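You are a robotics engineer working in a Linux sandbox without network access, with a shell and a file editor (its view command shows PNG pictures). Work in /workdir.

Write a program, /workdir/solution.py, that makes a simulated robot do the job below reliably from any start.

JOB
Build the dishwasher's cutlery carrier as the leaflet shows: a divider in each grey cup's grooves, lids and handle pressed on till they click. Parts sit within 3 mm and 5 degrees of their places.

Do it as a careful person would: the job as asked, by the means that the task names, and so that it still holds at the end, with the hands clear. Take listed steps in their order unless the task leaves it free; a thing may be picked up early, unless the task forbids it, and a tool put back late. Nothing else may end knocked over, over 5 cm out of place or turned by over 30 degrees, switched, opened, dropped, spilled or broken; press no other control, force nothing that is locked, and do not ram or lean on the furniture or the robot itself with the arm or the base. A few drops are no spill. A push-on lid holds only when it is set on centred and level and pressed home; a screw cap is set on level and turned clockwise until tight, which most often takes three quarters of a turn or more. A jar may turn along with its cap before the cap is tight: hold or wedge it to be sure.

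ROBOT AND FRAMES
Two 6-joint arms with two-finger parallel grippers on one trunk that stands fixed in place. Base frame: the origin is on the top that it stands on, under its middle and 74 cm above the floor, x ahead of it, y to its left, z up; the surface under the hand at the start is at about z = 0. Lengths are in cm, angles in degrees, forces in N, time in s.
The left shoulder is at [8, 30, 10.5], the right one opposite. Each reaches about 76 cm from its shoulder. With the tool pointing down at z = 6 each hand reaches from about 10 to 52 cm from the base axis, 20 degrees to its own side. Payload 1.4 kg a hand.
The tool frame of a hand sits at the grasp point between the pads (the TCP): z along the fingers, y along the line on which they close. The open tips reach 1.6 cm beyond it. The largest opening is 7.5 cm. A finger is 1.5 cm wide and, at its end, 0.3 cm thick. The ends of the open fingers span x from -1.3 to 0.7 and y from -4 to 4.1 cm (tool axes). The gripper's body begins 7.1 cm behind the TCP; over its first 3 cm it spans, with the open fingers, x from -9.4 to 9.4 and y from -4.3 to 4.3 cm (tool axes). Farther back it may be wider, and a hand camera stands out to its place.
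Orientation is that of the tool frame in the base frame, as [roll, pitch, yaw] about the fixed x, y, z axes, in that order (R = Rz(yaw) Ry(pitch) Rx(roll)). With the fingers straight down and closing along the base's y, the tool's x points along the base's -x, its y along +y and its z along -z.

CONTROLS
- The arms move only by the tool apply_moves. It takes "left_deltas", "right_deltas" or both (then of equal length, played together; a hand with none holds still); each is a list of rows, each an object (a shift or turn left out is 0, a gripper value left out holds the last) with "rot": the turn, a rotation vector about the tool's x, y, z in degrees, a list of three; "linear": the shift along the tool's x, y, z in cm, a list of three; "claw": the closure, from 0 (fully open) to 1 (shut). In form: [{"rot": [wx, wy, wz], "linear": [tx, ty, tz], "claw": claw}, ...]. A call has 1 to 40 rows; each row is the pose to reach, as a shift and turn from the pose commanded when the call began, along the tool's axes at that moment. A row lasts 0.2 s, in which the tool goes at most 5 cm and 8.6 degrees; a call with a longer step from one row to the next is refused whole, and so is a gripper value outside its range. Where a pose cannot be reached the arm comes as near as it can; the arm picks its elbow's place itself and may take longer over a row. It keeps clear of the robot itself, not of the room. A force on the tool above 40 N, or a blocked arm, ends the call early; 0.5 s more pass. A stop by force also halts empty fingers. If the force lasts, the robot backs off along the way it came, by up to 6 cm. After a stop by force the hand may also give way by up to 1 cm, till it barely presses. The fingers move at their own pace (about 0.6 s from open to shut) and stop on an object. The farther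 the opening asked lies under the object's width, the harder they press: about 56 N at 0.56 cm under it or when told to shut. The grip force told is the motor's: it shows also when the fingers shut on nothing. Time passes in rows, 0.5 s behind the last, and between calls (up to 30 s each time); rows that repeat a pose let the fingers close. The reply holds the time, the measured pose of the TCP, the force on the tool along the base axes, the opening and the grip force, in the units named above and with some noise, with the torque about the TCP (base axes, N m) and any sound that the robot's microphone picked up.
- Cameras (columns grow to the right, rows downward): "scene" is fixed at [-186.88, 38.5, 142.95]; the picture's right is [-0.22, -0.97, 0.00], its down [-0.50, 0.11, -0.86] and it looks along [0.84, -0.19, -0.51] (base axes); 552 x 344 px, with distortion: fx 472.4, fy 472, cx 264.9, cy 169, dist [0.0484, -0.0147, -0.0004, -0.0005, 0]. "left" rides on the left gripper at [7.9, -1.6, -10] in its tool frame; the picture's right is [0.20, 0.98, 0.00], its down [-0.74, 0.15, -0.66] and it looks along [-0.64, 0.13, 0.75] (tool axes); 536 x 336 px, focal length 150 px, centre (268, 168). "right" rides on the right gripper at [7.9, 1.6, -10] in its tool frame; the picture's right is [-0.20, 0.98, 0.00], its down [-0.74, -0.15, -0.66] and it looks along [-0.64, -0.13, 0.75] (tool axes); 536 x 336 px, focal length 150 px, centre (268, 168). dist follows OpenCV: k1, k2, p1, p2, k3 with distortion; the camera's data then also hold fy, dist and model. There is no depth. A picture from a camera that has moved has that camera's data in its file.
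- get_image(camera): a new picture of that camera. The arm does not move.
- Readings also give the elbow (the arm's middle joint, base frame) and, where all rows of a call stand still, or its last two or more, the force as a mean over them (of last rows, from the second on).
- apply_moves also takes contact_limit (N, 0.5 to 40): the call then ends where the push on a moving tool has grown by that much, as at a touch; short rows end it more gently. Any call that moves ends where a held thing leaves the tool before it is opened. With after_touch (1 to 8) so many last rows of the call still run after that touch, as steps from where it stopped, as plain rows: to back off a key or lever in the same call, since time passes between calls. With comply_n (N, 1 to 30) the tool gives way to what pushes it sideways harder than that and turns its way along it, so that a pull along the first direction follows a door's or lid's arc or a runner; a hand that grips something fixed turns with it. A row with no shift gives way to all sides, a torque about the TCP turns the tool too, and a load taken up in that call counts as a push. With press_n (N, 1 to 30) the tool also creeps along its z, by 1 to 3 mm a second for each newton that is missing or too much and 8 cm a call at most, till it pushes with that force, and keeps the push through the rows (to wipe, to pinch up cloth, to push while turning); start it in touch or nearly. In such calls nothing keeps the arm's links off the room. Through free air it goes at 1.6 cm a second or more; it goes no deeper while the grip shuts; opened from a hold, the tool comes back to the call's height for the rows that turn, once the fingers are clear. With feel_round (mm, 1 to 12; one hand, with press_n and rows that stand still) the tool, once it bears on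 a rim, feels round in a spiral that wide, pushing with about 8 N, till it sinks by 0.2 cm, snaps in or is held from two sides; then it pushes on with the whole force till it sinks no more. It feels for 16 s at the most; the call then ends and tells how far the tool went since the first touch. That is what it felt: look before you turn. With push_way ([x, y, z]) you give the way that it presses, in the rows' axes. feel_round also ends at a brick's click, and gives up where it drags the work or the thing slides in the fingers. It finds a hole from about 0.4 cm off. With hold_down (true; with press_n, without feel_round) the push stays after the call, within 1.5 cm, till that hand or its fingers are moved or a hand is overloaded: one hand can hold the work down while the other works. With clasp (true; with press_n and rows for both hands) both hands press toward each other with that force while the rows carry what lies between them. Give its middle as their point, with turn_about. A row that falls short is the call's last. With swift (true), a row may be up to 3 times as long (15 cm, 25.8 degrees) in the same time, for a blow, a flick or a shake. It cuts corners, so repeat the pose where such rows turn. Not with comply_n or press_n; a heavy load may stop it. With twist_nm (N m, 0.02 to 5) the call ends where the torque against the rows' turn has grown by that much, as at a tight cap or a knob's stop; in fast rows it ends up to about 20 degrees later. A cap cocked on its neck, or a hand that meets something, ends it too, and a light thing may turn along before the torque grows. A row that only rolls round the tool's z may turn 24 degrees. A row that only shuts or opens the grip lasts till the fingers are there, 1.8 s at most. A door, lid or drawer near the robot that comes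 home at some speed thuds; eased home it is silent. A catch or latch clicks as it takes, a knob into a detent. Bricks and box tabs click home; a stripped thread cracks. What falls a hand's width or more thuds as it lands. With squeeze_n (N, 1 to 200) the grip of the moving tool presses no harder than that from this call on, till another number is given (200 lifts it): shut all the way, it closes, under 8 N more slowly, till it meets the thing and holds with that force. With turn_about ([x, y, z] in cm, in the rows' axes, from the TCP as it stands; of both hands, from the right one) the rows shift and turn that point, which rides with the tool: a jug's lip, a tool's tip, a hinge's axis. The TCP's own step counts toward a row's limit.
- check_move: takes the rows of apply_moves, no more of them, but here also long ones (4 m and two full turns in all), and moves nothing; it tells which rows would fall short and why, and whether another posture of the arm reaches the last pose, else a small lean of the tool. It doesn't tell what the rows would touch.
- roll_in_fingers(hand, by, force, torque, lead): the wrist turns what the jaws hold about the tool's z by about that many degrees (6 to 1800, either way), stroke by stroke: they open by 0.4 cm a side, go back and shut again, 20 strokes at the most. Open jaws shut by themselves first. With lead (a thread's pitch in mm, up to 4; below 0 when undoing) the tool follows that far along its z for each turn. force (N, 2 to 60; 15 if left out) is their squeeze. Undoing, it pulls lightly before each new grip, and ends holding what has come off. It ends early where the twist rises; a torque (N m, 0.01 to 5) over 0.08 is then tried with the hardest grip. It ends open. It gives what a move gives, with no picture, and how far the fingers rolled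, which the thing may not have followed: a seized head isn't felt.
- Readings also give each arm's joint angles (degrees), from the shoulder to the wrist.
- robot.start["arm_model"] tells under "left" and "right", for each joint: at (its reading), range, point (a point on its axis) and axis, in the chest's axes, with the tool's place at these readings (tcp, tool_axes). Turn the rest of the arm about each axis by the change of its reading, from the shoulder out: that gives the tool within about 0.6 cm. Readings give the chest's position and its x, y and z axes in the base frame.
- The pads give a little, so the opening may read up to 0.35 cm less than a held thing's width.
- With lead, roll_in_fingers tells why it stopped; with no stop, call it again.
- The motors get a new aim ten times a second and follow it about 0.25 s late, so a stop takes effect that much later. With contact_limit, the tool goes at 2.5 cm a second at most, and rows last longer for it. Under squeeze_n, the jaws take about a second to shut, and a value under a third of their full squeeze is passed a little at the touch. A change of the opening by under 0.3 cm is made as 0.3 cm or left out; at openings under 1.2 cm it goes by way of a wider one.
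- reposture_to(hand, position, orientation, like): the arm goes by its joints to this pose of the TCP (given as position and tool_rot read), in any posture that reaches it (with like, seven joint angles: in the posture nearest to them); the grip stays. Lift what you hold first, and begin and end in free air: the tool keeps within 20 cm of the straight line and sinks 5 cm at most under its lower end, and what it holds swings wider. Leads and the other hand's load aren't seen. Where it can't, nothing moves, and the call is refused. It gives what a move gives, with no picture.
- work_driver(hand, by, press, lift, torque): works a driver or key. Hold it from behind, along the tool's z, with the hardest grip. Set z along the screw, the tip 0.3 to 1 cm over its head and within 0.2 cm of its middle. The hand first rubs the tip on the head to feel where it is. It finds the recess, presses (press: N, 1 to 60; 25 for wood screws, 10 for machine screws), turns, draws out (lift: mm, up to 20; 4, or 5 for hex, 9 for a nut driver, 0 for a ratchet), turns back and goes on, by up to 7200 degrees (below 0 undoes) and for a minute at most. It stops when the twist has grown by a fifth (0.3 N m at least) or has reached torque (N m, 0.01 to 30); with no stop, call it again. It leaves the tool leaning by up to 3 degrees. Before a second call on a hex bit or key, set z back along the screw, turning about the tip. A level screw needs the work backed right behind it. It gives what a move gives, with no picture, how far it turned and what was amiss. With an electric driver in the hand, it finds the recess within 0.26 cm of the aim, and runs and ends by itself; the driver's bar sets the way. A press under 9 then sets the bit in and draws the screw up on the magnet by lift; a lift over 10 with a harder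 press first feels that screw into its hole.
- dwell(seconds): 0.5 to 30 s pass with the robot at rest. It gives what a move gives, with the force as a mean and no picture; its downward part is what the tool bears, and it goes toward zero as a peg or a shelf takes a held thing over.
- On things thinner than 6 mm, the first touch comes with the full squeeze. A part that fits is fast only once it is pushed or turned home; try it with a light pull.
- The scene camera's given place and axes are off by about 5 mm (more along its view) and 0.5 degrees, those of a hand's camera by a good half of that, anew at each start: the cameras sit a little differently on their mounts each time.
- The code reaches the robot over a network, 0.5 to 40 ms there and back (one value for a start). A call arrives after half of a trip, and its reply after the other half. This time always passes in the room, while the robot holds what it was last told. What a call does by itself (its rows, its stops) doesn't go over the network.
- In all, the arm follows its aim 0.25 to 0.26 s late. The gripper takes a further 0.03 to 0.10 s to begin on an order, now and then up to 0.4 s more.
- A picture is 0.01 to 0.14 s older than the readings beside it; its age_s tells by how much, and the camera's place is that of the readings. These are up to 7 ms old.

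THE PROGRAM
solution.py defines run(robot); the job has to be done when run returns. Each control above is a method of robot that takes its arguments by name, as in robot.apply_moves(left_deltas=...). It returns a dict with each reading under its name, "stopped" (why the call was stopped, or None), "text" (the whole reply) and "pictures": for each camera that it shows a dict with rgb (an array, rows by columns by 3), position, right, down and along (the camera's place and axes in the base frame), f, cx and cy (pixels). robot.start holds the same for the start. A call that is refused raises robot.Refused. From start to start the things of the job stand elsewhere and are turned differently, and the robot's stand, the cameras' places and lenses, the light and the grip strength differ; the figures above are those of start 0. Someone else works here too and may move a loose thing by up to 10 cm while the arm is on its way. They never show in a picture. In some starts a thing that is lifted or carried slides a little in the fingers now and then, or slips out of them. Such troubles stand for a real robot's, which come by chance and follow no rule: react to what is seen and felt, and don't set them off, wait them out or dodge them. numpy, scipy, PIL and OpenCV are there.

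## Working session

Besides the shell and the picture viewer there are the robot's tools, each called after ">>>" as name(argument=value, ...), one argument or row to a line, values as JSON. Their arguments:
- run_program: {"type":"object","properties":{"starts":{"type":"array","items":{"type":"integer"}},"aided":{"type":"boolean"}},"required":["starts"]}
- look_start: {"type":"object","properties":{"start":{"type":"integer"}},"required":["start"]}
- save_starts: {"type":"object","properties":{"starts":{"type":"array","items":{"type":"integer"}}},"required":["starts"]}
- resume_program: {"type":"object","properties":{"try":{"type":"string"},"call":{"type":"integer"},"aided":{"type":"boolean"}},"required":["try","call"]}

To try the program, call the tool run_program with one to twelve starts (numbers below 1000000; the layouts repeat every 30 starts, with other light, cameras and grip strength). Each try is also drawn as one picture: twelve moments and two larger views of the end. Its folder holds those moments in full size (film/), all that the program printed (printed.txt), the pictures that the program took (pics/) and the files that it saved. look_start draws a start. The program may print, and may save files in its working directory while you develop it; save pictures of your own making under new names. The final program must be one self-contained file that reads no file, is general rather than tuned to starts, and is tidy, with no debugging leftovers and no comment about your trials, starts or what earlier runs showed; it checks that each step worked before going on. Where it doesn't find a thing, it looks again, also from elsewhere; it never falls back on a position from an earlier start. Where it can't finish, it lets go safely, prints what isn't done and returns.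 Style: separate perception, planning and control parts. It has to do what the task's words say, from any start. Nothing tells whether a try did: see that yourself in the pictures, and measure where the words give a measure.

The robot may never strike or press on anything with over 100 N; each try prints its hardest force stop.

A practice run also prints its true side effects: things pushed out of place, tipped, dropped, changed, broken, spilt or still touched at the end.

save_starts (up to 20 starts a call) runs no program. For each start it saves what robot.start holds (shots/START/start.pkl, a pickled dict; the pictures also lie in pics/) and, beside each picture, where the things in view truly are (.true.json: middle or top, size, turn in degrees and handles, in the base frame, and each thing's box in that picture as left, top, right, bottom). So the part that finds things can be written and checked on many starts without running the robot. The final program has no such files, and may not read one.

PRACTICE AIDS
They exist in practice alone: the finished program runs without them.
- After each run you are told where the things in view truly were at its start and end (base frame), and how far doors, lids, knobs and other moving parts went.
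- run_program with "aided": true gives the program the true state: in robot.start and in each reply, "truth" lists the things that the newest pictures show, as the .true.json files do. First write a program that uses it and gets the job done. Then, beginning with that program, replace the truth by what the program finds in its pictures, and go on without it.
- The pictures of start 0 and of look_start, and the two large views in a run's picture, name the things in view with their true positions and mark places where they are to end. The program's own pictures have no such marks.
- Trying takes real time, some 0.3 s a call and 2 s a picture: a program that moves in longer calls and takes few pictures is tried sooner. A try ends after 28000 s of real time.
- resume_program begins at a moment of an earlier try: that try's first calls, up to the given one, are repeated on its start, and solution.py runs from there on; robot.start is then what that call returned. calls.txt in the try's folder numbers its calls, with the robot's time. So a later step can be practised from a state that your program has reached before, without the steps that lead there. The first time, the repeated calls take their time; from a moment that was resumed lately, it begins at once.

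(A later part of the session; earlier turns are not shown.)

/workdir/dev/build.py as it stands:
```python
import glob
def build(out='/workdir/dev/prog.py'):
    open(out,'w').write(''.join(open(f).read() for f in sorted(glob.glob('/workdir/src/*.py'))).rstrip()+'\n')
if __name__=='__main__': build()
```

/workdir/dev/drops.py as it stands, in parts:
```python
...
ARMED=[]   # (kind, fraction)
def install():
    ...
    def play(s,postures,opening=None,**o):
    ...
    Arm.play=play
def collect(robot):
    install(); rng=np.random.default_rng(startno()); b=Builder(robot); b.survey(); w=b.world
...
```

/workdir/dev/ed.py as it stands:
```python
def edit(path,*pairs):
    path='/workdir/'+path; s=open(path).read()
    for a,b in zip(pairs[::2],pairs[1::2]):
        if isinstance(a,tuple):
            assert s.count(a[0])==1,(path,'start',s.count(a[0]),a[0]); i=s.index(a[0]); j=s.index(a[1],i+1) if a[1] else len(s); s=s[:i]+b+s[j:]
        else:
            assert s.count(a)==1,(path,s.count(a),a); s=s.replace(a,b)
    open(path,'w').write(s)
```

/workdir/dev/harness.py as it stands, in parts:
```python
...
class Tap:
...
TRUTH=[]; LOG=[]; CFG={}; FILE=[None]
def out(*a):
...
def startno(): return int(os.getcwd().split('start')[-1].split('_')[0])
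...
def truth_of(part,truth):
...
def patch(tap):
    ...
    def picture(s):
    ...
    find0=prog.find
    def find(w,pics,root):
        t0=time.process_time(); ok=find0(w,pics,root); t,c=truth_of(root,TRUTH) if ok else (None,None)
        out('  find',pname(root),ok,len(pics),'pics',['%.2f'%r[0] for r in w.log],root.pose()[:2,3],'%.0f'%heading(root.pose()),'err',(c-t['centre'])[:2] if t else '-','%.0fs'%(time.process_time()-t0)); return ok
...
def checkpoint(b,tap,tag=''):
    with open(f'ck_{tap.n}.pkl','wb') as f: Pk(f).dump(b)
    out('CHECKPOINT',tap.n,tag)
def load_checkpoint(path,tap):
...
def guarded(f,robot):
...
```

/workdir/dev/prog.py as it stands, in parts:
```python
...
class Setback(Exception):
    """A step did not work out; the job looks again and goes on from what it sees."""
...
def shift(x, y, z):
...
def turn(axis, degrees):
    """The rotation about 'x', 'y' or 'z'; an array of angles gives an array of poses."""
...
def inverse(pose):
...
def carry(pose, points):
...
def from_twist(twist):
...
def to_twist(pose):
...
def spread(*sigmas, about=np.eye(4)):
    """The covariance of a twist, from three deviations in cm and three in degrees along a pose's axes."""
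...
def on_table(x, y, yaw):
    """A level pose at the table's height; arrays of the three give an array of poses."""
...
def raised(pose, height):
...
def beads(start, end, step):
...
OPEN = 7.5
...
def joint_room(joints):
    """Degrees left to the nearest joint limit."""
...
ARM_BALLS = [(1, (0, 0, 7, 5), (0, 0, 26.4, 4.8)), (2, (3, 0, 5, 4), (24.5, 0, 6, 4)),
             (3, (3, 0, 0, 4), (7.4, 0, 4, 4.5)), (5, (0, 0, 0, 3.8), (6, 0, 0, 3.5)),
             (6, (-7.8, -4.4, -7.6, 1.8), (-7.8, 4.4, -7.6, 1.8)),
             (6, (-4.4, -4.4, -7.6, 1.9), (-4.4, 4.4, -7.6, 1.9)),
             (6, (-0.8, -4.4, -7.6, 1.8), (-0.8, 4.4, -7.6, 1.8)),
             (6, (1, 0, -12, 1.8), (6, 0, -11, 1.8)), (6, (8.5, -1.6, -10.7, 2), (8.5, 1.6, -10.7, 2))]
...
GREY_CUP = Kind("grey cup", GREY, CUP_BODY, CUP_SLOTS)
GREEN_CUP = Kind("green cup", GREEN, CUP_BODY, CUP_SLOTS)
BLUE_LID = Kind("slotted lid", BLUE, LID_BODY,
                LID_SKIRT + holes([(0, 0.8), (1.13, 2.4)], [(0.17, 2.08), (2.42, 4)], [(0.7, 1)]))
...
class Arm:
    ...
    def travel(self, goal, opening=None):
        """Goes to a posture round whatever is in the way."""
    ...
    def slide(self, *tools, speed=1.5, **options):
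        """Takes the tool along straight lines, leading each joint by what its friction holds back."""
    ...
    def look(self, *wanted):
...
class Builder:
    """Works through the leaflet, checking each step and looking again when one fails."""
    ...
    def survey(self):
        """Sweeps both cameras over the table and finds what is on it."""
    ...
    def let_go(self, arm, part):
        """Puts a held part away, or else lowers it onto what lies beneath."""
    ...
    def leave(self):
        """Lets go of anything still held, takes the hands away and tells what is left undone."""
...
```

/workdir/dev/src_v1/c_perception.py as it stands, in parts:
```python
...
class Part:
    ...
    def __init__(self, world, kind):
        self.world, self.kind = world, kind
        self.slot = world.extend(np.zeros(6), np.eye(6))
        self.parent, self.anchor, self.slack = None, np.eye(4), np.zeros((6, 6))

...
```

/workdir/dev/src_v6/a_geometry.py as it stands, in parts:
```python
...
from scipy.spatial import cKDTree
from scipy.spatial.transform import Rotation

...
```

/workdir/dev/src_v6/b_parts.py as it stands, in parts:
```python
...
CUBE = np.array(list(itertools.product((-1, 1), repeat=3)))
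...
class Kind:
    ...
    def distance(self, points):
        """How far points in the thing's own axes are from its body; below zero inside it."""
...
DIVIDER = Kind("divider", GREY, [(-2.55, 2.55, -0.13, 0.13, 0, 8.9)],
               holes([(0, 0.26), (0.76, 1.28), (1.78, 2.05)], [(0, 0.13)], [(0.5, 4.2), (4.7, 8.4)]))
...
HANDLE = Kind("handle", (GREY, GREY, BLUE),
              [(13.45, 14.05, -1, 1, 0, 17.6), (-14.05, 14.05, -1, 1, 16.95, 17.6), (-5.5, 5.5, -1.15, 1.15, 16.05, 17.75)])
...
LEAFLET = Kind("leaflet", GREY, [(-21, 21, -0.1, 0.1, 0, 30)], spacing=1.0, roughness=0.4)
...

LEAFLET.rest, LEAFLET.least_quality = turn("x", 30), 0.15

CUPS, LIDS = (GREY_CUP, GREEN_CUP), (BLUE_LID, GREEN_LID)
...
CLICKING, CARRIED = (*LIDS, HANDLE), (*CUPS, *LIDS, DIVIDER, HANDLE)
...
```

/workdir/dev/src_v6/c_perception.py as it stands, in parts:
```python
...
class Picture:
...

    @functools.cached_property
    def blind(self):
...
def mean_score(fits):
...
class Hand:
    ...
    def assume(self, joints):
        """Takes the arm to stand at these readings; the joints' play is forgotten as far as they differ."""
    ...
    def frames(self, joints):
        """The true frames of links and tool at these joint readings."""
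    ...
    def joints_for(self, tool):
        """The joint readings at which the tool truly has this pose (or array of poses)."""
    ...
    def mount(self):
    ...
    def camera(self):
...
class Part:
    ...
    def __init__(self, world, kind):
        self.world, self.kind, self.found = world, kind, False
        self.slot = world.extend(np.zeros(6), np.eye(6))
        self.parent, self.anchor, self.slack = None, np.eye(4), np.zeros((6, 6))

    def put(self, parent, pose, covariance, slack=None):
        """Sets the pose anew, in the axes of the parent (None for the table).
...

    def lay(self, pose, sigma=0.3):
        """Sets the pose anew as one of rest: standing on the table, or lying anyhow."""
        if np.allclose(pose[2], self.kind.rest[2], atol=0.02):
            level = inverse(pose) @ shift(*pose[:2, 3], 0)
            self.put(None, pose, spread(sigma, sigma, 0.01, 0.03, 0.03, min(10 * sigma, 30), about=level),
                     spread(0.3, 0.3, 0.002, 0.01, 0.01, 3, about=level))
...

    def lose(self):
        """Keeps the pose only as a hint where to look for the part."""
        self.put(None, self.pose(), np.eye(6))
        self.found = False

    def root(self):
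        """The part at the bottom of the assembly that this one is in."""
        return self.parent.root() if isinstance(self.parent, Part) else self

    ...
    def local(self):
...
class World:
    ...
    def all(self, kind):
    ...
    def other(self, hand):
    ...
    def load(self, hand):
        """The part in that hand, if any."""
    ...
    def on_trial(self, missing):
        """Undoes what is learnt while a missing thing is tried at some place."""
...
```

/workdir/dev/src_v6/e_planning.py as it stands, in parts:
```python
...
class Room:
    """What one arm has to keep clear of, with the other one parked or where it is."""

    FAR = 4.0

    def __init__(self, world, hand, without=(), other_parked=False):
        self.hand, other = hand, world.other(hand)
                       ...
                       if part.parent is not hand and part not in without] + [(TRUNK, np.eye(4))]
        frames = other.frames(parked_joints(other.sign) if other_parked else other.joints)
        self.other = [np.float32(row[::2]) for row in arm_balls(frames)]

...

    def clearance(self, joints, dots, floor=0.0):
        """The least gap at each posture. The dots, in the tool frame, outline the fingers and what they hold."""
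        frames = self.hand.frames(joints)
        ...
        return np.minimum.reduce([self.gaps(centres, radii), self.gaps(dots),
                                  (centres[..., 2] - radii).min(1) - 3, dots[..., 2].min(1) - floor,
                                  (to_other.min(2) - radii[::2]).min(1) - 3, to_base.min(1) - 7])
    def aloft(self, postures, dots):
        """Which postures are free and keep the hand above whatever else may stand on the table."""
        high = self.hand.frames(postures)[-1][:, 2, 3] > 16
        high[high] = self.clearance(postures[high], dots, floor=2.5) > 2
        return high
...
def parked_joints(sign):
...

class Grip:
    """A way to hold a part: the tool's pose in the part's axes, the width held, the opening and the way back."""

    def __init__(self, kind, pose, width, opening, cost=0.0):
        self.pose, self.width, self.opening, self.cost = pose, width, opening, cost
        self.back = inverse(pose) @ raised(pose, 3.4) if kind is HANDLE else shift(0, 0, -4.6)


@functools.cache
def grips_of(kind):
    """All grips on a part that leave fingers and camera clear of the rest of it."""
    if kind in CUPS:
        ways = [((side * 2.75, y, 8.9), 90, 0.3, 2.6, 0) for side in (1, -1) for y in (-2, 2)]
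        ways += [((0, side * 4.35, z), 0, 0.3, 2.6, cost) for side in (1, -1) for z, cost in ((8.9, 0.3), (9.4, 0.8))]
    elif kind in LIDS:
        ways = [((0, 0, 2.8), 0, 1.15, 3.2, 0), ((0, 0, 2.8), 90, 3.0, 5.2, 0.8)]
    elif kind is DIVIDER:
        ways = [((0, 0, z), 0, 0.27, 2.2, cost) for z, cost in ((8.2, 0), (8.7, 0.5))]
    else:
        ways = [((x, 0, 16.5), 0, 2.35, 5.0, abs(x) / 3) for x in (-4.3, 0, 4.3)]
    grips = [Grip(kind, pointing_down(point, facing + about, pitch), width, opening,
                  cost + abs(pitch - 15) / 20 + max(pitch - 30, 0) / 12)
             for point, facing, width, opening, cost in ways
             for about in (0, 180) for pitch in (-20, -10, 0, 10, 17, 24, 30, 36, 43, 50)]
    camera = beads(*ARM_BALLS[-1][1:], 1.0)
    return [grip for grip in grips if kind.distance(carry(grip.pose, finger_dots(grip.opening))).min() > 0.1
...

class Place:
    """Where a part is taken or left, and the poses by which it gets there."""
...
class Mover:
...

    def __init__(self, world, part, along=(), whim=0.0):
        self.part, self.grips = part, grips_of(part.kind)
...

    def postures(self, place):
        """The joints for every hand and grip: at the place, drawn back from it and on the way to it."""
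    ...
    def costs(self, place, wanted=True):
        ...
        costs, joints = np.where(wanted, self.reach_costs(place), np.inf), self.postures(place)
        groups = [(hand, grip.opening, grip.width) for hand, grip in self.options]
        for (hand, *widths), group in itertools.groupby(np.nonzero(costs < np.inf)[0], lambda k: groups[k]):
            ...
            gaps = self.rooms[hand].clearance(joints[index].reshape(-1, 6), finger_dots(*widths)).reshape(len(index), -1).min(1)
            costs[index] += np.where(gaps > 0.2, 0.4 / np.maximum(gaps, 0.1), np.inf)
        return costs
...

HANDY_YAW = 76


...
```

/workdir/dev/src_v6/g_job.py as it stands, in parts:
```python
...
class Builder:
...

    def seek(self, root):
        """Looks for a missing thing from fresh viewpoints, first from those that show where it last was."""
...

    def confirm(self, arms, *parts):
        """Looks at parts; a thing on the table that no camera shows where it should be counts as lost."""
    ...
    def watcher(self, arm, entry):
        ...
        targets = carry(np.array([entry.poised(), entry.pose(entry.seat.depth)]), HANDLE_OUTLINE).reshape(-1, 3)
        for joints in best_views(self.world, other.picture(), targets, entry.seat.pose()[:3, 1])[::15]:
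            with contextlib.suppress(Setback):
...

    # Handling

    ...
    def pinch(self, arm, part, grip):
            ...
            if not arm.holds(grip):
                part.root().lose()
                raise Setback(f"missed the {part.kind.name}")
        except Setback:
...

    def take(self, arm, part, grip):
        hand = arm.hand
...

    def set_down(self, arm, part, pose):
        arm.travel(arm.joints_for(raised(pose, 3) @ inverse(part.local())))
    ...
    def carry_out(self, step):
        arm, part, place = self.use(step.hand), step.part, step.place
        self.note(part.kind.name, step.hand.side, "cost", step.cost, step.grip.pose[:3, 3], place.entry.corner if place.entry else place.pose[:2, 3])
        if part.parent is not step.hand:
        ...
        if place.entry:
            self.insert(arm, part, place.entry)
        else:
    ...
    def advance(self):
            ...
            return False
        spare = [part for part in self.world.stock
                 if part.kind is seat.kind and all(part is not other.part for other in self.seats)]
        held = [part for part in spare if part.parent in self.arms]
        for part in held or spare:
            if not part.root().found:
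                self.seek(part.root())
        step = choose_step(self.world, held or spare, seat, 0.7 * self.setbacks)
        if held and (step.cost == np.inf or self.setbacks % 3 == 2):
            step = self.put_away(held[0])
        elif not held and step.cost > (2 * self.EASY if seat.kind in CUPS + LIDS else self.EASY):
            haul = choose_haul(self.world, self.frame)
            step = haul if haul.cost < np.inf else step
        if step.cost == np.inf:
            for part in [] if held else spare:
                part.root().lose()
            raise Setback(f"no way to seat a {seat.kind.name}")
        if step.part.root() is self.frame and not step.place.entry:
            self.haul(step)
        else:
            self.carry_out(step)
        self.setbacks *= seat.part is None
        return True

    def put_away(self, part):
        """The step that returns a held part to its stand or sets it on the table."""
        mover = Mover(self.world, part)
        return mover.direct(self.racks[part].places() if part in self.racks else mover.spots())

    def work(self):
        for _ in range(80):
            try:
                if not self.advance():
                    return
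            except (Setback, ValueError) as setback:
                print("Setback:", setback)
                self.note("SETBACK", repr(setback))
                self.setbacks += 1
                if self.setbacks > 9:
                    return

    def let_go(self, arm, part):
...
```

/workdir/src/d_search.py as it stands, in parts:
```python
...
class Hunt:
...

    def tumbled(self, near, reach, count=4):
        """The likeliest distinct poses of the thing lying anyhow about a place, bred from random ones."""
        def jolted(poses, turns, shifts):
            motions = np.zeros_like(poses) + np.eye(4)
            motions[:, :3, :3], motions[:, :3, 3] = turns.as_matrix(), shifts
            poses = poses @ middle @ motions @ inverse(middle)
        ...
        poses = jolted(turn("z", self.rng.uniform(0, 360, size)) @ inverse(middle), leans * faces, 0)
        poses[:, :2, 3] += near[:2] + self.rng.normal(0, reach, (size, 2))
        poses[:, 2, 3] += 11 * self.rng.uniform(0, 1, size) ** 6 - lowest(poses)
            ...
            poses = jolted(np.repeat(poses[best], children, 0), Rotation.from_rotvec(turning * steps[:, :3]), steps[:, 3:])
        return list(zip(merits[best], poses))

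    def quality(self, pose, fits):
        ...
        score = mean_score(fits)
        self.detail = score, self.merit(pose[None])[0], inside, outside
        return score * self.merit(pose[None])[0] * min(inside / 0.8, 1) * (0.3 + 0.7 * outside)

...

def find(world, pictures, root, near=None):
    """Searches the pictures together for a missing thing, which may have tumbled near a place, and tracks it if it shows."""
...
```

```bash
cd /workdir/dev; cat > /tmp/e1.py <<'E'
import sys; sys.path.insert(0,'/workdir/dev')
from ed import edit
edit('src/b_parts.py',
'LEAFLET.rest, LEAFLET.least_quality = turn("x", 30), 0.15\n','LEAFLET.rest, LEAFLET.least_quality, HANDLE.least_quality = turn("x", 30), 0.15, 0.11\n')
edit('src/c_perception.py',
'''    def lay(self, pose, sigma=0.3):
        """Sets the pose anew as one of rest: standing on the table, or lying anyhow."""
        if np.allclose(pose[2], self.kind.rest[2], atol=0.02):
''','''    def lay(self, pose, sigma=0.3):
        """Sets the pose anew as one of rest: standing on the table, or lying anyhow."""
        self.tumbled = not np.allclose(pose[2], self.kind.rest[2], atol=0.02)
        if not self.tumbled:
''',
'''        self.world, self.kind, self.found = world, kind, False
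''','''        self.world, self.kind, self.found, self.tumbled = world, kind, False, False
''')
edit('src/d_search.py',
'def tumbled(self, near, reach, count=4):','def tumbled(self, near, count=6):',
'self.rng.normal(0, reach, (size, 2))','self.rng.normal(0, 6.5, (size, 2))',
'''        return list(zip(merits[best], poses))
''','''        if self.kind is DIVIDER:
            poses = poses @ middle @ turn("x", 180 * (poses[:, 2, 2] < 0)) @ inverse(middle)
        return poses
''',
'The likeliest distinct poses of the thing lying anyhow about a place, bred from random ones.','''The likeliest distinct poses of the thing lying anyhow about a place, bred from random ones.

        A divider is the same either way up, so its higher end counts as its top.
        ''',
'''        self.detail = score, self.merit(pose[None])[0], inside, outside
''','''        self.detail = score, self.merit(pose[None])[0], inside, outside  # dev
''',
('def find(',None),
'''def find(world, pictures, root, near=None, seats=(), strictness=1.0):
    """Searches the pictures together for a missing thing and tracks it if it shows.

    It may stand anywhere on the table, have tumbled near a place or have fallen into one of the seats.
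    """
    def rated(pose, rating):
        with world.on_trial(root):
            fits = fit_in_all(world, pictures, root, pose)
            return rating(fits), root.pose()

    hunt = Hunt(world, pictures, root)
    places = [rated(pose, lambda fits: hunt.quality(root.pose(), fits))
              for _, pose in hunt.standing() if not taken(world, root, pose)]
    if near is not None:
        places += [rated(pose, lambda fits: 0.85 * hunt.quality(root.pose(), fits)) for pose in hunt.tumbled(near)]
    places += [rated(seat.pose(), lambda fits: mean_score(fits) - 0.3) for seat in seats]
    quality, pose = max(places, key=lambda place: place[0], default=(0, None))
    world.log = places  # dev
    if quality > strictness * root.kind.least_quality:
        fit_in_all(world, pictures, root, pose)
    return root.found

''')
edit('src/e_planning.py',
'''    """What one arm has to keep clear of, with the other one parked or where it is."""
''','''    """What one arm has to keep clear of, with the other one in some posture or where it is."""
''','other_parked=False','other_at=None',
'parked_joints(other.sign) if other_parked else other.joints','other.joints if other_at is None else other_at',
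'''        high = self.hand.frames(postures)[-1][:, 2, 3] > 16
''','''        tools = self.hand.frames(postures)[-1]
        high = (tools[:, 2, 3] > 16) & ((tools @ self.hand.mount())[:, 2, 3] > 16)
''',
('class Grip:','@functools.cache'),
'''class Grip:
    """A way to hold a part: the tool's pose in the part's axes, the width held, the opening and the way back.

    In a makeshift grip the fingertips may touch what the part lies on.
    """

    def __init__(self, kind, pose, width, opening, cost=0.0, makeshift=False):
        self.kind, self.pose, self.width, self.opening = kind, pose, width, opening
        self.cost, self.makeshift = cost, makeshift
        self.back = inverse(pose) @ raised(pose, 3.4) if kind is HANDLE and not makeshift else shift(0, 0, -4.6)

    def clears_part(self):
        centres, radii = hand_balls(self.pose, self.opening)
        return np.all(self.kind.distance(centres) > radii)


def hand_balls(tool, opening):
    """Centres and radii of balls along a hand's fingers and round its body and camera."""
    fingers = finger_dots(opening)
    balls = np.concatenate([np.c_[fingers, np.full(len(fingers), 0.1)]]
                           + [beads(first, last, 0.9 * first[3]) for link, first, last in ARM_BALLS if link == 6])
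    return carry(tool, balls[:, :3]), balls[:, 3]


''',
('''    camera = beads(*ARM_BALLS''','class Place'),
'''    return list(filter(Grip.clears_part, grips))


@functools.cache
def makeshift_grips(kind):
    """Grips from all round for a part that has tumbled, away from where it is properly held."""
    across_x, across_y, across_z = turn("z", 90), np.eye(4), turn("x", 90)
    if kind in CUPS:
        ways = [((x, y, 9.2), across_y, 0.3) for x in (-1.3, 1.3) for y in (-4.35, 4.35)]
        ways += [((0, y, z), across_x, 5.8) for y in (-3, 3) for z in (1.5, 5)]
    elif kind in LIDS:
        ways = [((0, y, 0.85), across_x, 5.8) for y in (-3.3, 0, 3.3)]
    elif kind is DIVIDER:
        ways = [((0, 0, z), across_x, 5.1) for z in (1.2, 3)] + [((x, 0, 2), across_y, 0.27) for x in (-1.8, 1.8)]
    else:
        ways = [((x, 0, 17.3), across_z, 0.65) for x in (-9, 9)] + [((x, 0, 12), across_x, 0.6) for x in (-13.75, 13.75)]
    grips = [Grip(kind, shift(*point) @ across @ turn("y", angle) @ turn("z", about) @ shift(0, 0, -beyond),
                  width, min(width + 2.2, OPEN), 4 + 2 * beyond, makeshift=True)
             for point, across, width in ways
             for angle in range(0, 360, 15) for about in (0, 180) for beyond in (0.3, 1.25)]
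    return list(filter(Grip.clears_part, grips))


''',
('''    def __init__(self, world, part, along=(), whim=0.0):''','''    def postures('''),
'''    def __init__(self, world, part, along=(), whim=0.0, grips=None):
        self.part, self.grips = part, grips or grips_of(part.kind)
        self.held = isinstance(part.parent, Hand)
        if self.held:
            grip = part.parent.grip
            self.grips = self.grips + [Grip(part.kind, inverse(part.local()), grip.width, grip.opening, 0, grip.makeshift)]
        self.options = [(hand, grip) for hand in world.hands.values() for grip in self.grips]
        self.grip_costs = [grip.cost for _, grip in self.options] + world.rng.uniform(0, whim, len(self.options))
        self.rooms = {hand: Room(world, hand, [part, *along], parked_joints(-hand.sign)) for hand in world.hands.values()}
        self.room = next(iter(self.rooms.values()))

''',
('''        groups = [(hand, grip.opening''','''            costs[index] +='''),
'''        groups = [(hand, grip.makeshift, grip.opening, grip.width) for hand, grip in self.options]
        for (hand, makeshift, *widths), group in itertools.groupby(np.nonzero(costs < np.inf)[0], lambda k: groups[k]):
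            index, dots = list(group), finger_dots(*widths) - [0, 0, 0.7 * makeshift]
            gaps = self.rooms[hand].clearance(joints[index].reshape(-1, 6), dots).reshape(len(index), -1).min(1)
''',
'''HANDY_YAW = 76
''','''def choose_rescue(world, part, whim):
    """The best way to pick up a tumbled part at all."""
    mover = Mover(world, part, whim=whim, grips=grips_of(part.kind) + makeshift_grips(part.kind))
    return Step(part, *mover.options[mover.taking.argmin()], cost=mover.taking.min())


def choose_hand_over(world, part, seat, whim):
    """A place in mid-air where the other hand can take over a held part, best with a grip that can seat it."""
    def apart(grip):
        (own, own_radii), (other, other_radii) = holding, hand_balls(grip.pose, grip.opening)
        return np.all(np.linalg.norm(own[:, None] - other, axis=2) > own_radii[:, None] + other_radii + 1.3)

    giver, taker, tool = part.parent, world.other(part.parent), inverse(part.local())
    holding = hand_balls(tool, giver.grip.opening)
    mover = Mover(world, part, whim=whim, grips=list(filter(apart, grips_of(part.kind) + makeshift_grips(part.kind))))
    proper = [hand is taker and not grip.makeshift for hand, grip in mover.options]
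    leaving = np.min([mover.costs(goal, proper) for goal in filter(mover.fits, seat.places())], 0, initial=12)
    poses = np.tile(np.eye(4), (6000, 1, 1))
    poses[:, :3, :3] = Rotation.random(len(poses), world.rng).as_matrix()
    poses[:, :3, 3] = world.rng.uniform([22, -12, 22], [38, 12, 32], (len(poses), 3))
    postures = giver.joints_for(poses)
    handy = joint_room(postures) > 15
    handy[handy] = mover.rooms[giver].aloft(postures[handy], np.r_[finger_dots(giver.grip.opening), carry(part.local(), part.kind.dots)])
    poses, postures = poses[handy] @ part.local(), postures[handy]
    for cost, (hand, grip) in sorted(zip(leaving + mover.grip_costs, mover.options), key=lambda pair: pair[0]):
        if hand is taker and grip is not mover.grips[-1]:
            joints = taker.joints_for(poses[:, None] @ grip.pose @ np.array([np.eye(4), grip.back]))
            room = np.minimum(joint_room(joints).min(1), joint_room(postures))
            for k in np.argsort(-room)[:5]:
                if room[k] > 12 and Room(world, taker, [part], postures[k]).clearance(joints[k], finger_dots(grip.opening)).min() > 0:
                    return Step(part, taker, grip, Place(poses[k]), cost)
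    return Step()


HANDY_YAW = 76
''')
edit('src/g_job.py',
('''    def seek(self, root):''','''    def confirm('''),
'''    def look_round(self, point, bearings):
        """Pictures of a place on the table from close by, one from each bearing."""
        hands = [hand for hand in self.arms if not self.world.load(hand)]
        arm, pictures = self.use(max(hands, key=lambda hand: hand.sign * point[1])), []
        targets = np.r_[point[:2], 2.5] + CUBE * [8, 8, 2.5]
        for bearing in bearings:
            if self.face(arm, targets, turn("z", bearing)[:3, :3] @ [0.6, 0, 0.8]):
                arm.look()
                pictures.append(arm.latest)
        return pictures

    def face(self, arm, targets, direction):
        """Brings an arm's camera round to show the targets along a direction, and tells whether there was room."""
        for joints in best_views(self.world, arm.picture(), targets, direction)[::15]:
            with contextlib.suppress(Setback):
                arm.travel(joints)
                return True
        return False

    def look_over(self):
        """Yields batches of pictures of the whole table, from fresh viewpoints."""
        for hand in self.arms:
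            if not self.world.load(hand):
                arm, pictures = self.use(hand), []
                for view in SWEEP:
                    arm.travel(survey_joints(hand.sign, *view + self.world.rng.uniform(-12, 3, 2)))
                    arm.look()
                    pictures.append(arm.latest)
                yield pictures

    def seek(self, root, seat=None):
        """Looks for a missing thing: round the place where it last was, then over the whole table."""
        last, pictures = carry(root.pose(), root.kind.middle[None])[0], []
        near = last if root.kind in CARRIED and root.ever_found else None
        seats = [seat for seat in (seat, self.racks.get(root)) if seat and seat.kind is root.kind and seat.holder.root().found]
        for first in self.world.rng.uniform(0, 120) + np.array([0, 60]) if root.ever_found else ():
            pictures += self.look_round(last, first + np.array([0, 120, 240]))
            if pictures and find(self.world, pictures, root, near, seats, strictness=1.6):
                return
        close = list(pictures)
        for batch in self.look_over():
            pictures += batch
            if find(self.world, pictures, root, strictness=1.3):
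                return
        if not (close and find(self.world, close, root, near, seats) or find(self.world, pictures, root)):
            raise Setback(f"cannot find the {root.kind.name}")

''',
('''        for joints in best_views(self.world, other.picture()''','''    # Handling'''),
'''        return [other] if self.face(other, targets, entry.seat.pose()[:3, 1]) else []

''',
'''                part.root().lose()
                raise Setback(f"missed''','''                if part.root().parent is None:
                    part.root().lose()
                raise Setback(f"missed''',
('''    def take(self, arm, part, grip):''','''    def set_down('''),
'''    def grasp(self, arm, part, grip):
        """Closes the fingers on a part, which from then on rides with that hand."""
        self.pinch(arm, part, grip)
        off = to_twist(inverse(arm.hand.pose()) @ part.pose() @ grip.pose) * [1, 0, 1, 0, 1, 0]
        part.put(arm.hand, from_twist(off) @ inverse(grip.pose), spread(0.12, 0.04, 0.12, 0.4, 0.6, 0.4, about=grip.pose),
                 spread(0.2, 0.01, 0.4, 0.1, 4, 0.1, about=grip.pose))

    def take(self, arm, part, grip):
        """Lifts a part clear of whatever it is in; if it slides to the fingertips, it is put back."""
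        rack = self.racks[part] if isinstance(part.parent, Part) else None
        self.grasp(arm, part, grip)
        start, held, room = part.pose(), part.local(), Room(self.world, arm.hand)
        for lift in range(4):
            arm.slide(raised(arm.hand.pose(), 3))
            arm.look(part)
            slid = (part.local() @ inverse(held))[2, 3]
            if lift == 0 and slid > 1.2 and self.setbacks < 4:
                arm.slide(raised(arm.hand.pose(), start[2, 3] - part.pose()[2, 3]), speed=0.8)
                rack.fill(part, 0.3) if rack else part.lay(start)
                self.withdraw(arm, grip)
                raise Setback(f"the {part.kind.name} slid in the fingers")
            if room.gaps(carry(part.pose(), part.kind.dots)[None])[0] > 0.1:
                break

    def hand_over(self, step):
        """Passes the held part to the other hand, in mid-air."""
        part, giver, taker = step.part, self.use(step.part.parent), self.arms[step.hand]
        self.note("hand over", part.kind.name, step.hand.side, step.cost, step.grip.makeshift, step.grip.pose[:3, 3], step.place.pose[:3, 3])
        giver.travel(giver.joints_for(step.place.pose @ inverse(part.local())))
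        giver.look(part)
        self.grasp(taker, part, step.grip)
        self.withdraw(giver, giver.hand.grip)
        self.park(giver.hand)
        taker.look(part)

''',
('''        self.note(part.kind.name, step.hand.side, "cost"''','''            self.insert(arm'''),
'''        self.note(part.kind.name, step.hand.side, "cost", step.cost, step.grip.pose[:3, 3], place and (place.entry.corner if place.entry else place.pose[:2, 3]))
        if part.parent is not step.hand:
            self.take(arm, part, step.grip)
        if place is None:
            return
        if place.entry:
''',
('''        spare = [part for part in self.world.stock''','''    def put_away('''),
'''        spare = [part for part in self.world.stock
                 if part.kind is seat.kind and all(part is not other.part for other in self.seats)]
        held = next((part for part in spare if part.parent in self.arms), None)
        step = self.step_with(held, seat) if held else self.step_toward(spare, seat)
        if step.cost == np.inf:
            raise Setback(f"no way to seat a {seat.kind.name}")
        if held and step.hand is not held.parent:
            self.hand_over(step)
        elif step.part.root() is self.frame and not step.place.entry:
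            self.haul(step)
        else:
            self.carry_out(step)
        self.setbacks *= seat.part is None
        return True

    def step_toward(self, spare, seat):
        """The next step while the hands are empty. A tumbled part comes first, as it may lie in the way."""
        for part in spare:
            if not part.root().found:
                self.seek(part.root(), seat)
        whim, tumbled = 0.7 * self.setbacks, [part for part in spare if part.parent is None and part.tumbled]
        if tumbled and self.setbacks % 4 < 3:
            step = choose_step(self.world, tumbled, seat, whim)
            step = step if step.cost < np.inf else cheapest([choose_rescue(self.world, part, whim) for part in tumbled])
            if step.cost < np.inf:
                return step
        step = choose_step(self.world, spare, seat, whim)
        if step.cost > (2 * self.EASY if seat.kind in CUPS + LIDS else self.EASY):
            haul = choose_haul(self.world, self.frame)
            step = haul if haul.cost < np.inf else step
        if step.cost == np.inf:
            for part in spare:
                part.root().lose()
        return step

    def step_with(self, part, seat):
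        """The next step with a part in hand: on to its seat if the grip allows, else to a fresh grip."""
        whim = 0.7 * self.setbacks
        ways = [lambda: self.put_away(part), lambda: choose_hand_over(self.world, part, seat, whim)]
        if part.parent.grip.makeshift:
            ways = ways if part.kind in CUPS else ways[::-1]
        elif self.setbacks % 3 < 2:
            ways.insert(0, lambda: choose_step(self.world, [part], seat, whim))
        return next((step for way in ways if (step := way()).cost < np.inf), Step())

''')
edit('src/c_perception.py','''        self.world, self.kind, self.found, self.tumbled = world, kind, False, False
''','''        self.world, self.kind = world, kind
        self.found = self.ever_found = self.tumbled = False
''','''        self.put(None, self.pose(), np.eye(6))
        self.found = False
''','''        self.put(None, self.pose(), np.eye(6))
        self.found, self.ever_found = False, True
''')
edit('dev/harness.py','def find(w,pics,root):','def find(w,pics,root,*a,**k):','ok=find0(w,pics,root)','ok=find0(w,pics,root,*a,**k)')
E
python3 /tmp/e1.py; python3 build.py; grep -n "other_parked\|side_views" ../src/*.py; cat > /tmp/t.py <<'E'
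import sys; sys.path.insert(0,'/workdir/dev')
from harness import *
for k in CARRIED:
    t=time.time(); print(k.name,len(grips_of(k)),len(makeshift_grips(k)),'%.1f'%(time.time()-t))
E
python3 /tmp/t.py; cd src_v6; cat *.py > /tmp/old_prog.py; cd /tmp; python3 -c "
from old_prog import *
print([len(grips_of(k)) for k in CARRIED])"
```

```text
grey cup 132 288 0.5
green cup 132 288 0.5
slotted lid 40 268 0.2
mesh lid 40 268 0.2
divider 40 346 0.2
handle 52 208 0.2
[132, 132, 40, 40, 40, 52]
```

```bash
cd /workdir/dev; cat > /tmp/e1.py <<'E'
import sys; sys.path.insert(0,'/workdir/dev')
from ed import edit
edit('src/c_perception.py','''        self.found = self.ever_found = self.tumbled = False
''','''        self.found, self.tumbled, self.last_place = False, False, None
''',('''    def lose(self):''','''    def root('''),'''    def lose(self):
        """Keeps the part's place only as a hint where to look for it."""
        self.last_place = carry(self.pose(), self.kind.middle[None])[0]
        self.put(None, self.pose(), np.eye(6))
        self.found = False

''')
edit('src/g_job.py',
('''        last, pictures = carry(root.pose()''','''            if pictures and find('''),
'''        near, pictures = root.last_place if root.kind in CARRIED else None, []
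        seats = [seat for seat in (seat, self.racks.get(root)) if seat and seat.kind is root.kind and seat.holder.root().found]
        for first in () if root.last_place is None else self.world.rng.uniform(0, 120) + np.array([0, 60]):
            pictures += self.look_round(root.last_place, first + np.array([0, 120, 240]))
''',
'''                rack.fill(part, 0.3) if rack else part.lay(start)
''','''                if rack:
                    rack.fill(part, 0.3)
                else:
                    part.lay(start)
''')
E
python3 /tmp/e1.py; python3 build.py; grep -H CHECKPOINT ../runs/015_start{35,36}/trace.txt; cat > t_rescue.py <<'E'
from harness import *
import glob,re
class T: pass
def ck(s,kind):
    n=[l.split()[1] for l in open(f'/workdir/runs/015_start{s}/trace.txt') if l.startswith('CHECKPOINT') and kind in l][0]
    b=load_checkpoint(f'/workdir/runs/015_start{s}/ck_{n}.pkl',T())
    for p in b.world.stock: p.tumbled=False; p.last_place=None
    return b
def lying(kind,face,rng,room):
    for _ in range(500):
        P=on_table(rng.uniform(14,42),rng.uniform(-35,12),rng.uniform(0,360))@face@shift(*-kind.middle)
        P[2,3]-=carry(P,kind.boxes.reshape(-1,3))[:,2].min()
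        if room.gaps(carry(P,kind.dots)[None])[0]>0.3: return P
if __name__=='__main__':
  rng=np.random.default_rng(0)
  for name,faces in eval(sys.argv[1]):
    for face in faces:
        res=[]; t0=time.process_time()
        for s in (35,36,38,43,45,46,51,55):
            b=ck(s,name); w=b.world; seat=b.next_seat()
            for h in w.hands.values(): h.assume(parked_joints(h.sign))
            part=[p for p in w.stock if p.kind is seat.kind and all(p is not o.part for o in b.seats)][0]
            for k in range(2):
                P=lying(part.kind,turn(*face),rng,Room(w,w.hands['left'],[part]))
                if P is None: continue
                part.lay(P); st=choose_step(w,[part],seat,0); txt=''
                if st.cost<np.inf: res.append('D' if st.place.entry else 'R'); continue
                st=choose_rescue(w,part,0)
                for hop in range(4):
                    if st.cost==np.inf: txt+='!'; break
                    txt+=st.hand.side[0]+('m' if st.grip.makeshift else 's')
                    part.put(st.hand,inverse(st.grip.pose),np.eye(6)*1e-4); st.hand.grip=st.grip
                    st=b.step_with(part,seat)
                    if st.cost<np.inf and st.hand is part.parent: txt+='D' if st.place.entry and st.place.entry.seat is seat else 'P'; break
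                res.append(txt)
        print(name,face,' '.join(res),'%.1fs'%((time.process_time()-t0)/len(res)),flush=True)
E
python3 t_rescue.py "[('grey cup',[('y',90),('x',90),('x',180)]),('handle',[('x',90)])]" & python3 t_rescue.py "[('divider',[('x',90),('y',90)]),('slotted lid',[('x',180),('y',146)])]"; wait
```

```text
../runs/015_start35/trace.txt:CHECKPOINT 36 grey cup
../runs/015_start35/trace.txt:CHECKPOINT 96 green cup
../runs/015_start35/trace.txt:CHECKPOINT 116 divider
../runs/015_start35/trace.txt:CHECKPOINT 179 slotted lid
../runs/015_start35/trace.txt:CHECKPOINT 272 handle
../runs/015_start36/trace.txt:CHECKPOINT 36 grey cup
../runs/015_start36/trace.txt:CHECKPOINT 113 green cup
../runs/015_start36/trace.txt:CHECKPOINT 132 divider
../runs/015_start36/trace.txt:CHECKPOINT 198 slotted lid
../runs/015_start36/trace.txt:CHECKPOINT 294 handle
divider ('x', 90) rmlsD lmrsD lmrsD ! ! rm! rm! ! ! ! lmrsD lmrsD lmrsD rm! lmrsD lmrslmrsD 1.2s
divider ('y', 90) lmrsD rmlsD lmrsD lmrsD rmlsD lmrsD rmlsD ! rmlsD lmrsD ! lmrsD lmrsD lmrsD rmlsD lmrsD 1.1s
grey cup ('y', 90) ! lmP ! ! ! ! ! ! ! ! ! ! rmP ! ! lmP 2.8s
slotted lid ('x', 180) lmrsD lmrsD lmrsD rmlsD rmlsD rmlsD rmlsD lmrsD rmlsD rmlsD ! lmrsD lmrsD rmlsD rmlsD rmlsD 2.5s
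slotted lid ('y', 146) ! lmrsD lmrsD lmrsD rmlsD ! ! ! ! rmlsD lmrsD rmlsD ! lmrsD ! rmlsD 2.1s
grey cup ('x', 90) rmlsD rmlsD rmlsD rmlsD rmlsD lmrsD rmlsD rmlsD lmrsD rmlsD lmrmlsD rmlmrsD rmlsD lmrsD lmrsD rmlsD 5.8s
grey cup ('x', 180) rmlsD rmlsD rmlsD lmrsD lmrsD lmrsD rmlsD lmrsD rmlsD rmlsD lmrsD lmrsD lmrsD rmlsD lmrsD rmlsD 5.7s
handle ('x', 90) lmrsD rmlsD lmrsD rmlsD lmrsD rmlsD lmrsD lmrsD lmrsD lmrsD lmrsD rmlsD rmlsD rmlsD rmlsrmlsD rmlsD 2.0s
```

```bash
cd /workdir/dev; cat > /tmp/t.py <<'E'
import sys; sys.path.insert(0,'/workdir/dev')
from t_rescue import *
def apart(a,b,m=1.3):
    (o,r),(p,q)=hand_balls(a.pose,a.opening),hand_balls(b.pose,b.opening); return (np.linalg.norm(o[:,None]-p,axis=2)-r[:,None]-q).min()
for g in makeshift_grips(DIVIDER):
    z=g.pose[:3,2]
    if g.width>5 and z[1]>.8 and g.cost>6: print(g.pose[:3,3],z,g.pose[:3,0],'%.1f'%max(apart(g,s) for s in grips_of(DIVIDER)))
print()
for g in makeshift_grips(GREY_CUP):
    z=g.pose[:3,2]
    if g.width<1 and z[0]>.7 and g.pose[1,3]>0: 
        c,r=hand_balls(g.pose,g.opening); print(g.pose[:3,3],'%.0f'%np.degrees(np.arccos(z[0])),'cam up' if g.pose[0,0]<0 else 'cam down','%.1f'%((2.9-c[:,0]-r)[r>1].min()))
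E
python3 /tmp/t.py
```

```text
[-0.   -1.08  0.57] [0.   0.87 0.5 ] [ 0.    0.5  -0.87] 6.1
[-0.   -1.08  0.57] [0.   0.87 0.5 ] [-0.   -0.5   0.87] 6.1
[-0.   -1.21  0.88] [0.   0.97 0.26] [ 0.    0.26 -0.97] 5.5
[-0.   -1.21  0.88] [0.   0.97 0.26] [-0.   -0.26  0.97] 6.1
[-0.   -1.25  1.2 ] [0. 1. 0.] [ 0.  0. -1.] 4.5
[-0.   -1.25  1.2 ] [0. 1. 0.] [-0. -0.  1.] 5.9
[-0.   -1.21  1.52] [ 0.    0.97 -0.26] [-0.   -0.26 -0.97] 2.0
[-0.   -1.21  1.52] [ 0.    0.97 -0.26] [-0.    0.26  0.97] 2.6
[-0.   -1.08  1.82] [ 0.    0.87 -0.5 ] [-0.   -0.5  -0.87] -0.8
[-0.   -1.08  1.82] [ 0.    0.87 -0.5 ] [-0.    0.5   0.87] -0.6
[-0.   -1.08  2.38] [0.   0.87 0.5 ] [ 0.    0.5  -0.87] 4.5
[-0.   -1.08  2.38] [0.   0.87 0.5 ] [-0.   -0.5   0.87] 4.6
[-0.   -1.21  2.68] [0.   0.97 0.26] [ 0.    0.26 -0.97] 4.1
[-0.   -1.21  2.68] [0.   0.97 0.26] [-0.   -0.26  0.97] 4.6
[-0.   -1.25  3.  ] [0. 1. 0.] [ 0.  0. -1.] 3.4
[-0.   -1.25  3.  ] [0. 1. 0.] [-0. -0.  1.] 4.4
[-0.   -1.21  3.32] [ 0.    0.97 -0.26] [-0.   -0.26 -0.97] 0.5
[-0.   -1.21  3.32] [ 0.    0.97 -0.26] [-0.    0.26  0.97] 1.9
[-0.   -1.08  3.62] [ 0.    0.87 -0.5 ] [-0.   -0.5  -0.87] -1.5
[-0.   -1.08  3.62] [ 0.    0.87 -0.5 ] [-0.    0.5   0.87] -1.1

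[0.22 4.35 9.82] 30 cam up 3.6
[ 0.42  4.35 10.08] 45 cam up 0.5
```

```bash
cd /workdir/dev; cat > /tmp/e1.py <<'E'
import sys; sys.path.insert(0,'/workdir/dev')
from ed import edit
edit('src/e_planning.py',
('''    def clears_part(self):''','''@functools.cache
def grips_of'''),
'''    def balls(self):
        """Centres, in the part's axes, and radii of balls along the open fingers and round body and camera."""
        fingers = finger_dots(self.opening)
        balls = np.concatenate([np.c_[fingers, np.full(len(fingers), 0.1)]]
                               + [beads(first, last, 0.9 * first[3]) for link, first, last in ARM_BALLS if link == 6])
        return carry(self.pose, balls[:, :3]), balls[:, 3]

    def clears_part(self):
        centres, radii = self.balls()
        return np.all(self.kind.distance(centres) > radii)

    def clears(self, other):
        """Whether the other hand can hold the part in that grip at the same time."""
        (centres, radii), (other_centres, other_radii) = self.balls(), other.balls()
        return np.all(cdist(centres, other_centres) > radii[:, None] + other_radii + 1.3)


''',
'''    def clearance(self, joints, dots, floor=0.0):
''','''    def clearance(self, joints, dots, floor=0.0, headroom=3.0):
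''','(centres[..., 2] - radii).min(1) - 3,','(centres[..., 2] - radii).min(1) - headroom,',
'''clearance(joints[index].reshape(-1, 6), dots).reshape(len(index), -1).min(1)
''','''clearance(joints[index].reshape(-1, 6), dots, headroom=0.6 if makeshift else 3.0)
            gaps = gaps.reshape(len(index), -1).min(1)
''',
'''ways = [((x, y, 9.2), across_y, 0.3) for x in (-1.3, 1.3) for y in (-4.35, 4.35)]''',
'''ways = [((x, y, z), across_y, 0.3) for x in (-1.8, -0.6, 0.6, 1.8) for y in (-4.35, 4.35) for z in (9, 9.5)]''',
'range(0, 360, 15) for about','range(0, 360, 10) for about',
('''    mover = Mover(world, part, whim=whim, grips=grips_of(part.kind) + makeshift''','''def choose_hand_over'''),
'''    proper = grips_of(part.kind)
    mover = Mover(world, part, whim=whim, grips=proper + makeshift_grips(part.kind))
    costs = np.array([cost + 6 * (cost < np.inf and not any(map(grip.clears, proper)))
                      for cost, (_, grip) in zip(mover.taking, mover.options)])
    return Step(part, *mover.options[costs.argmin()], cost=costs.min())


''',
('''    def apart(grip):''','''    proper = [hand is taker'''),
'''    giver, taker = part.parent, world.other(part.parent)
    holding = Grip(part.kind, inverse(part.local()), giver.grip.width, giver.grip.opening)
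    mover = Mover(world, part, whim=whim, grips=list(filter(holding.clears, grips_of(part.kind) + makeshift_grips(part.kind))))
''','self.part, self.grips = part, grips or grips_of(part.kind)','self.part, self.grips = part, grips_of(part.kind) if grips is None else grips')
edit('src/a_geometry.py','from scipy.spatial.transform','from scipy.spatial.distance import cdist\nfrom scipy.spatial.transform')
E
python3 /tmp/e1.py; python3 build.py; python3 t_rescue.py "[('grey cup',[('y',90)]),('handle',[('x',90)])]" & python3 t_rescue.py "[('divider',[('x',90),('y',90)]),('slotted lid',[('x',180),('y',146)])]"; wait
```

```text
divider ('x', 90) rmlsD lmrsD lmrsD ! ! rmlsD rmlsD ! ! ! lmrsD lmrsD rmlsD rmlsD lmrsD rmlsD 1.1s
divider ('y', 90) lmrsD rmlsD lmrsD lmrsD rmlsD lmrsD rmlsD ! rmlsD lmrsD ! lmrsD lmrsD lmrsD rmlsD lmrsD 1.3s
slotted lid ('x', 180) lmrsD lmrsD lmrsD rmlsD rmlsD rmlsD rmlsD lmrsD rmlsD rmlsD ! lmrsD lmrsD rmlsD rmlsD rmlsD 2.7s
grey cup ('y', 90) rmlsD rmlsD lmP rmlsD rmP rmP lmrsD lmrsD rmlsD rmP rmlsD rmP rmlsD rmlsD lmrsD lmrsD 5.7s
slotted lid ('y', 146) ! lmrsD lmrsD lmrsD ! ! ! ! ! rmlsD lmrsD ! rmlsD lmrsD ! rmlsD 2.1s
handle ('x', 90) rmlsD rmlsD rmlsD rmlsD lmrsD rmlsrmlsD rmlsD rmlsD lmrsD lmrsD lmrsD lmrsD rmlsD lmrsD rmlsD lmrsD 2.4s
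```

```bash
cd /workdir/dev; cat > /tmp/e1.py <<'E'
import sys; sys.path.insert(0,'/workdir/dev')
from ed import edit
edit('src/e_planning.py','''        ways = [((0, y, 0.85), across_x, 5.8) for y in (-3.3, 0, 3.3)]
''','''        ways = [((0, y, 0.85), across_x, 5.8) for y in (-3.3, 0, 3.3)]
        ways += [((x, y, 0.5), across_z, 1.0) for x in (-2.3, 2.3) for y in (-2.7, 2.7)]
''')
edit('dev/drops.py',('def collect(robot):',None),
'''def tip_out(b,arm,part,axis,rng):
    """carries the held part over a free spot, tilts it and lets go"""
    w=b.world; room=Room(w,arm.hand,other_at=parked_joints(-arm.hand.sign)); dots=np.r_[finger_dots(arm.hand.opening+1.5),carry(part.local(),part.kind.dots)]
    spots=Mover(w,part).spots(count=3)
    for k in range(3000):
        spot=spots[rng.integers(len(spots))].pose if spots and k<1500 else on_table(rng.uniform(20,40),rng.uniform(-30,10),rng.uniform(0,360))
        lo,hi=(100,150) if part.kind in LIDS and k<1200 else (50,90)
        P=spot@turn(axis,rng.choice([-1,1])*rng.uniform(lo,hi))@shift(*-part.kind.middle); P[2,3]+=rng.uniform(1,6+k/200)-carry(P,part.kind.dots)[:,2].min()
        j=arm.hand.joints_for(P@inverse(part.local()))
        if joint_room(j)>5 and room.clearance(j[None],dots)[0]>1:
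            try: arm.travel(j)
            except Setback: continue
            out('TIP OUT',part.kind.name,P[:3,3],P[2,2]); arm.play([arm.aim]*5,min(arm.hand.opening+1.5,7.5)); return
    out('no tip-out pose')
def show_truth(part,tag):
    t,c=truth_of(part,TRUTH); out('  TRUTH',tag,part.kind.name,t and (t['centre'],t['tilt']),'model',c,'%.0f'%np.degrees(np.arccos(np.clip(part.pose()[2,2],-1,1))))
def quick(robot):
    rng=np.random.default_rng(startno()); b=Builder(robot); b.survey(); w=b.world; seat0=b.next_seat()
    order=[(DIVIDER,'x'),(BLUE_LID,'x'),(HANDLE,'x'),(GREY_CUP,'y')]; k=startno()%4
    for kind,axis in order[k:]+order[:k]:
        m=min([Mover(w,p) for p in w.all(kind)],key=lambda m:m.taking.min()); part=m.part; hand,grip=m.options[m.taking.argmin()]
        seat=b.racks.get(part) or (seat0 if kind is GREY_CUP else Seat(kind,w.all(GREEN_CUP)[0],shift(0,0,9.3),.7,spread(.03,.03,.02,.2,.2,.4)))
        try: arm=b.use(hand); b.take(arm,part,grip); tip_out(b,arm,part,axis,rng)
        except Setback as e: out('SETBACK',e)
        b.setbacks=1
        for _ in range(7):
            try:
                if part.parent in b.arms:
                    if kind is not GREY_CUP and not part.parent.grip.makeshift: step=b.put_away(part); step=step if step.cost<np.inf else b.step_with(part,seat)
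                    else: step=b.step_with(part,seat)
                else:
                    if not part.found: b.seek(part,seat); show_truth(part,'found')
                    if not part.tumbled: out('UPRIGHT'); break
                    step=choose_step(w,[part],seat,0) if kind is not BLUE_LID else Step()
                    if step.cost==np.inf: step=choose_rescue(w,part,.7*b.setbacks)
                if step.cost==np.inf: out('NO WAY'); break
                if part.parent in b.arms and step.hand is not part.parent: b.hand_over(step)
                else: b.carry_out(step)
                if part.parent not in b.arms: out('RECOVERED',kind.name); show_truth(part,'end'); break
            except Setback as e: out('SETBACK',e); b.setbacks+=1
        if part.parent in b.arms: b.let_go(b.arms[part.parent],part)
    b.leave()
def job(plan):
    """the real job, with drops: plan = [(kind, 'x' | 'y' | fraction of the way)]"""
    def run(robot):
        install(); rng=np.random.default_rng(startno()); insert0=Builder.insert; todo=list(plan)
        def insert(b,arm,part,entry):
            if todo and todo[0][0] is part.kind:
                how=todo.pop(0)[1]
                if isinstance(how,str): tip_out(b,arm,part,how,rng)
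                else: ARMED[:]=[(part.kind,how)]
            return insert0(b,arm,part,entry)
        Builder.insert=insert; prog.run(robot)
    return run
''')
E
python3 /tmp/e1.py; python3 build.py; python3 -c "import drops"; cat > ../solution.py <<'E'
import sys; sys.path.insert(0,'/workdir/dev')
from drops import *
CFG['calls']=1
def run(robot): guarded(quick,robot)
E
```

```text
(no output)
```

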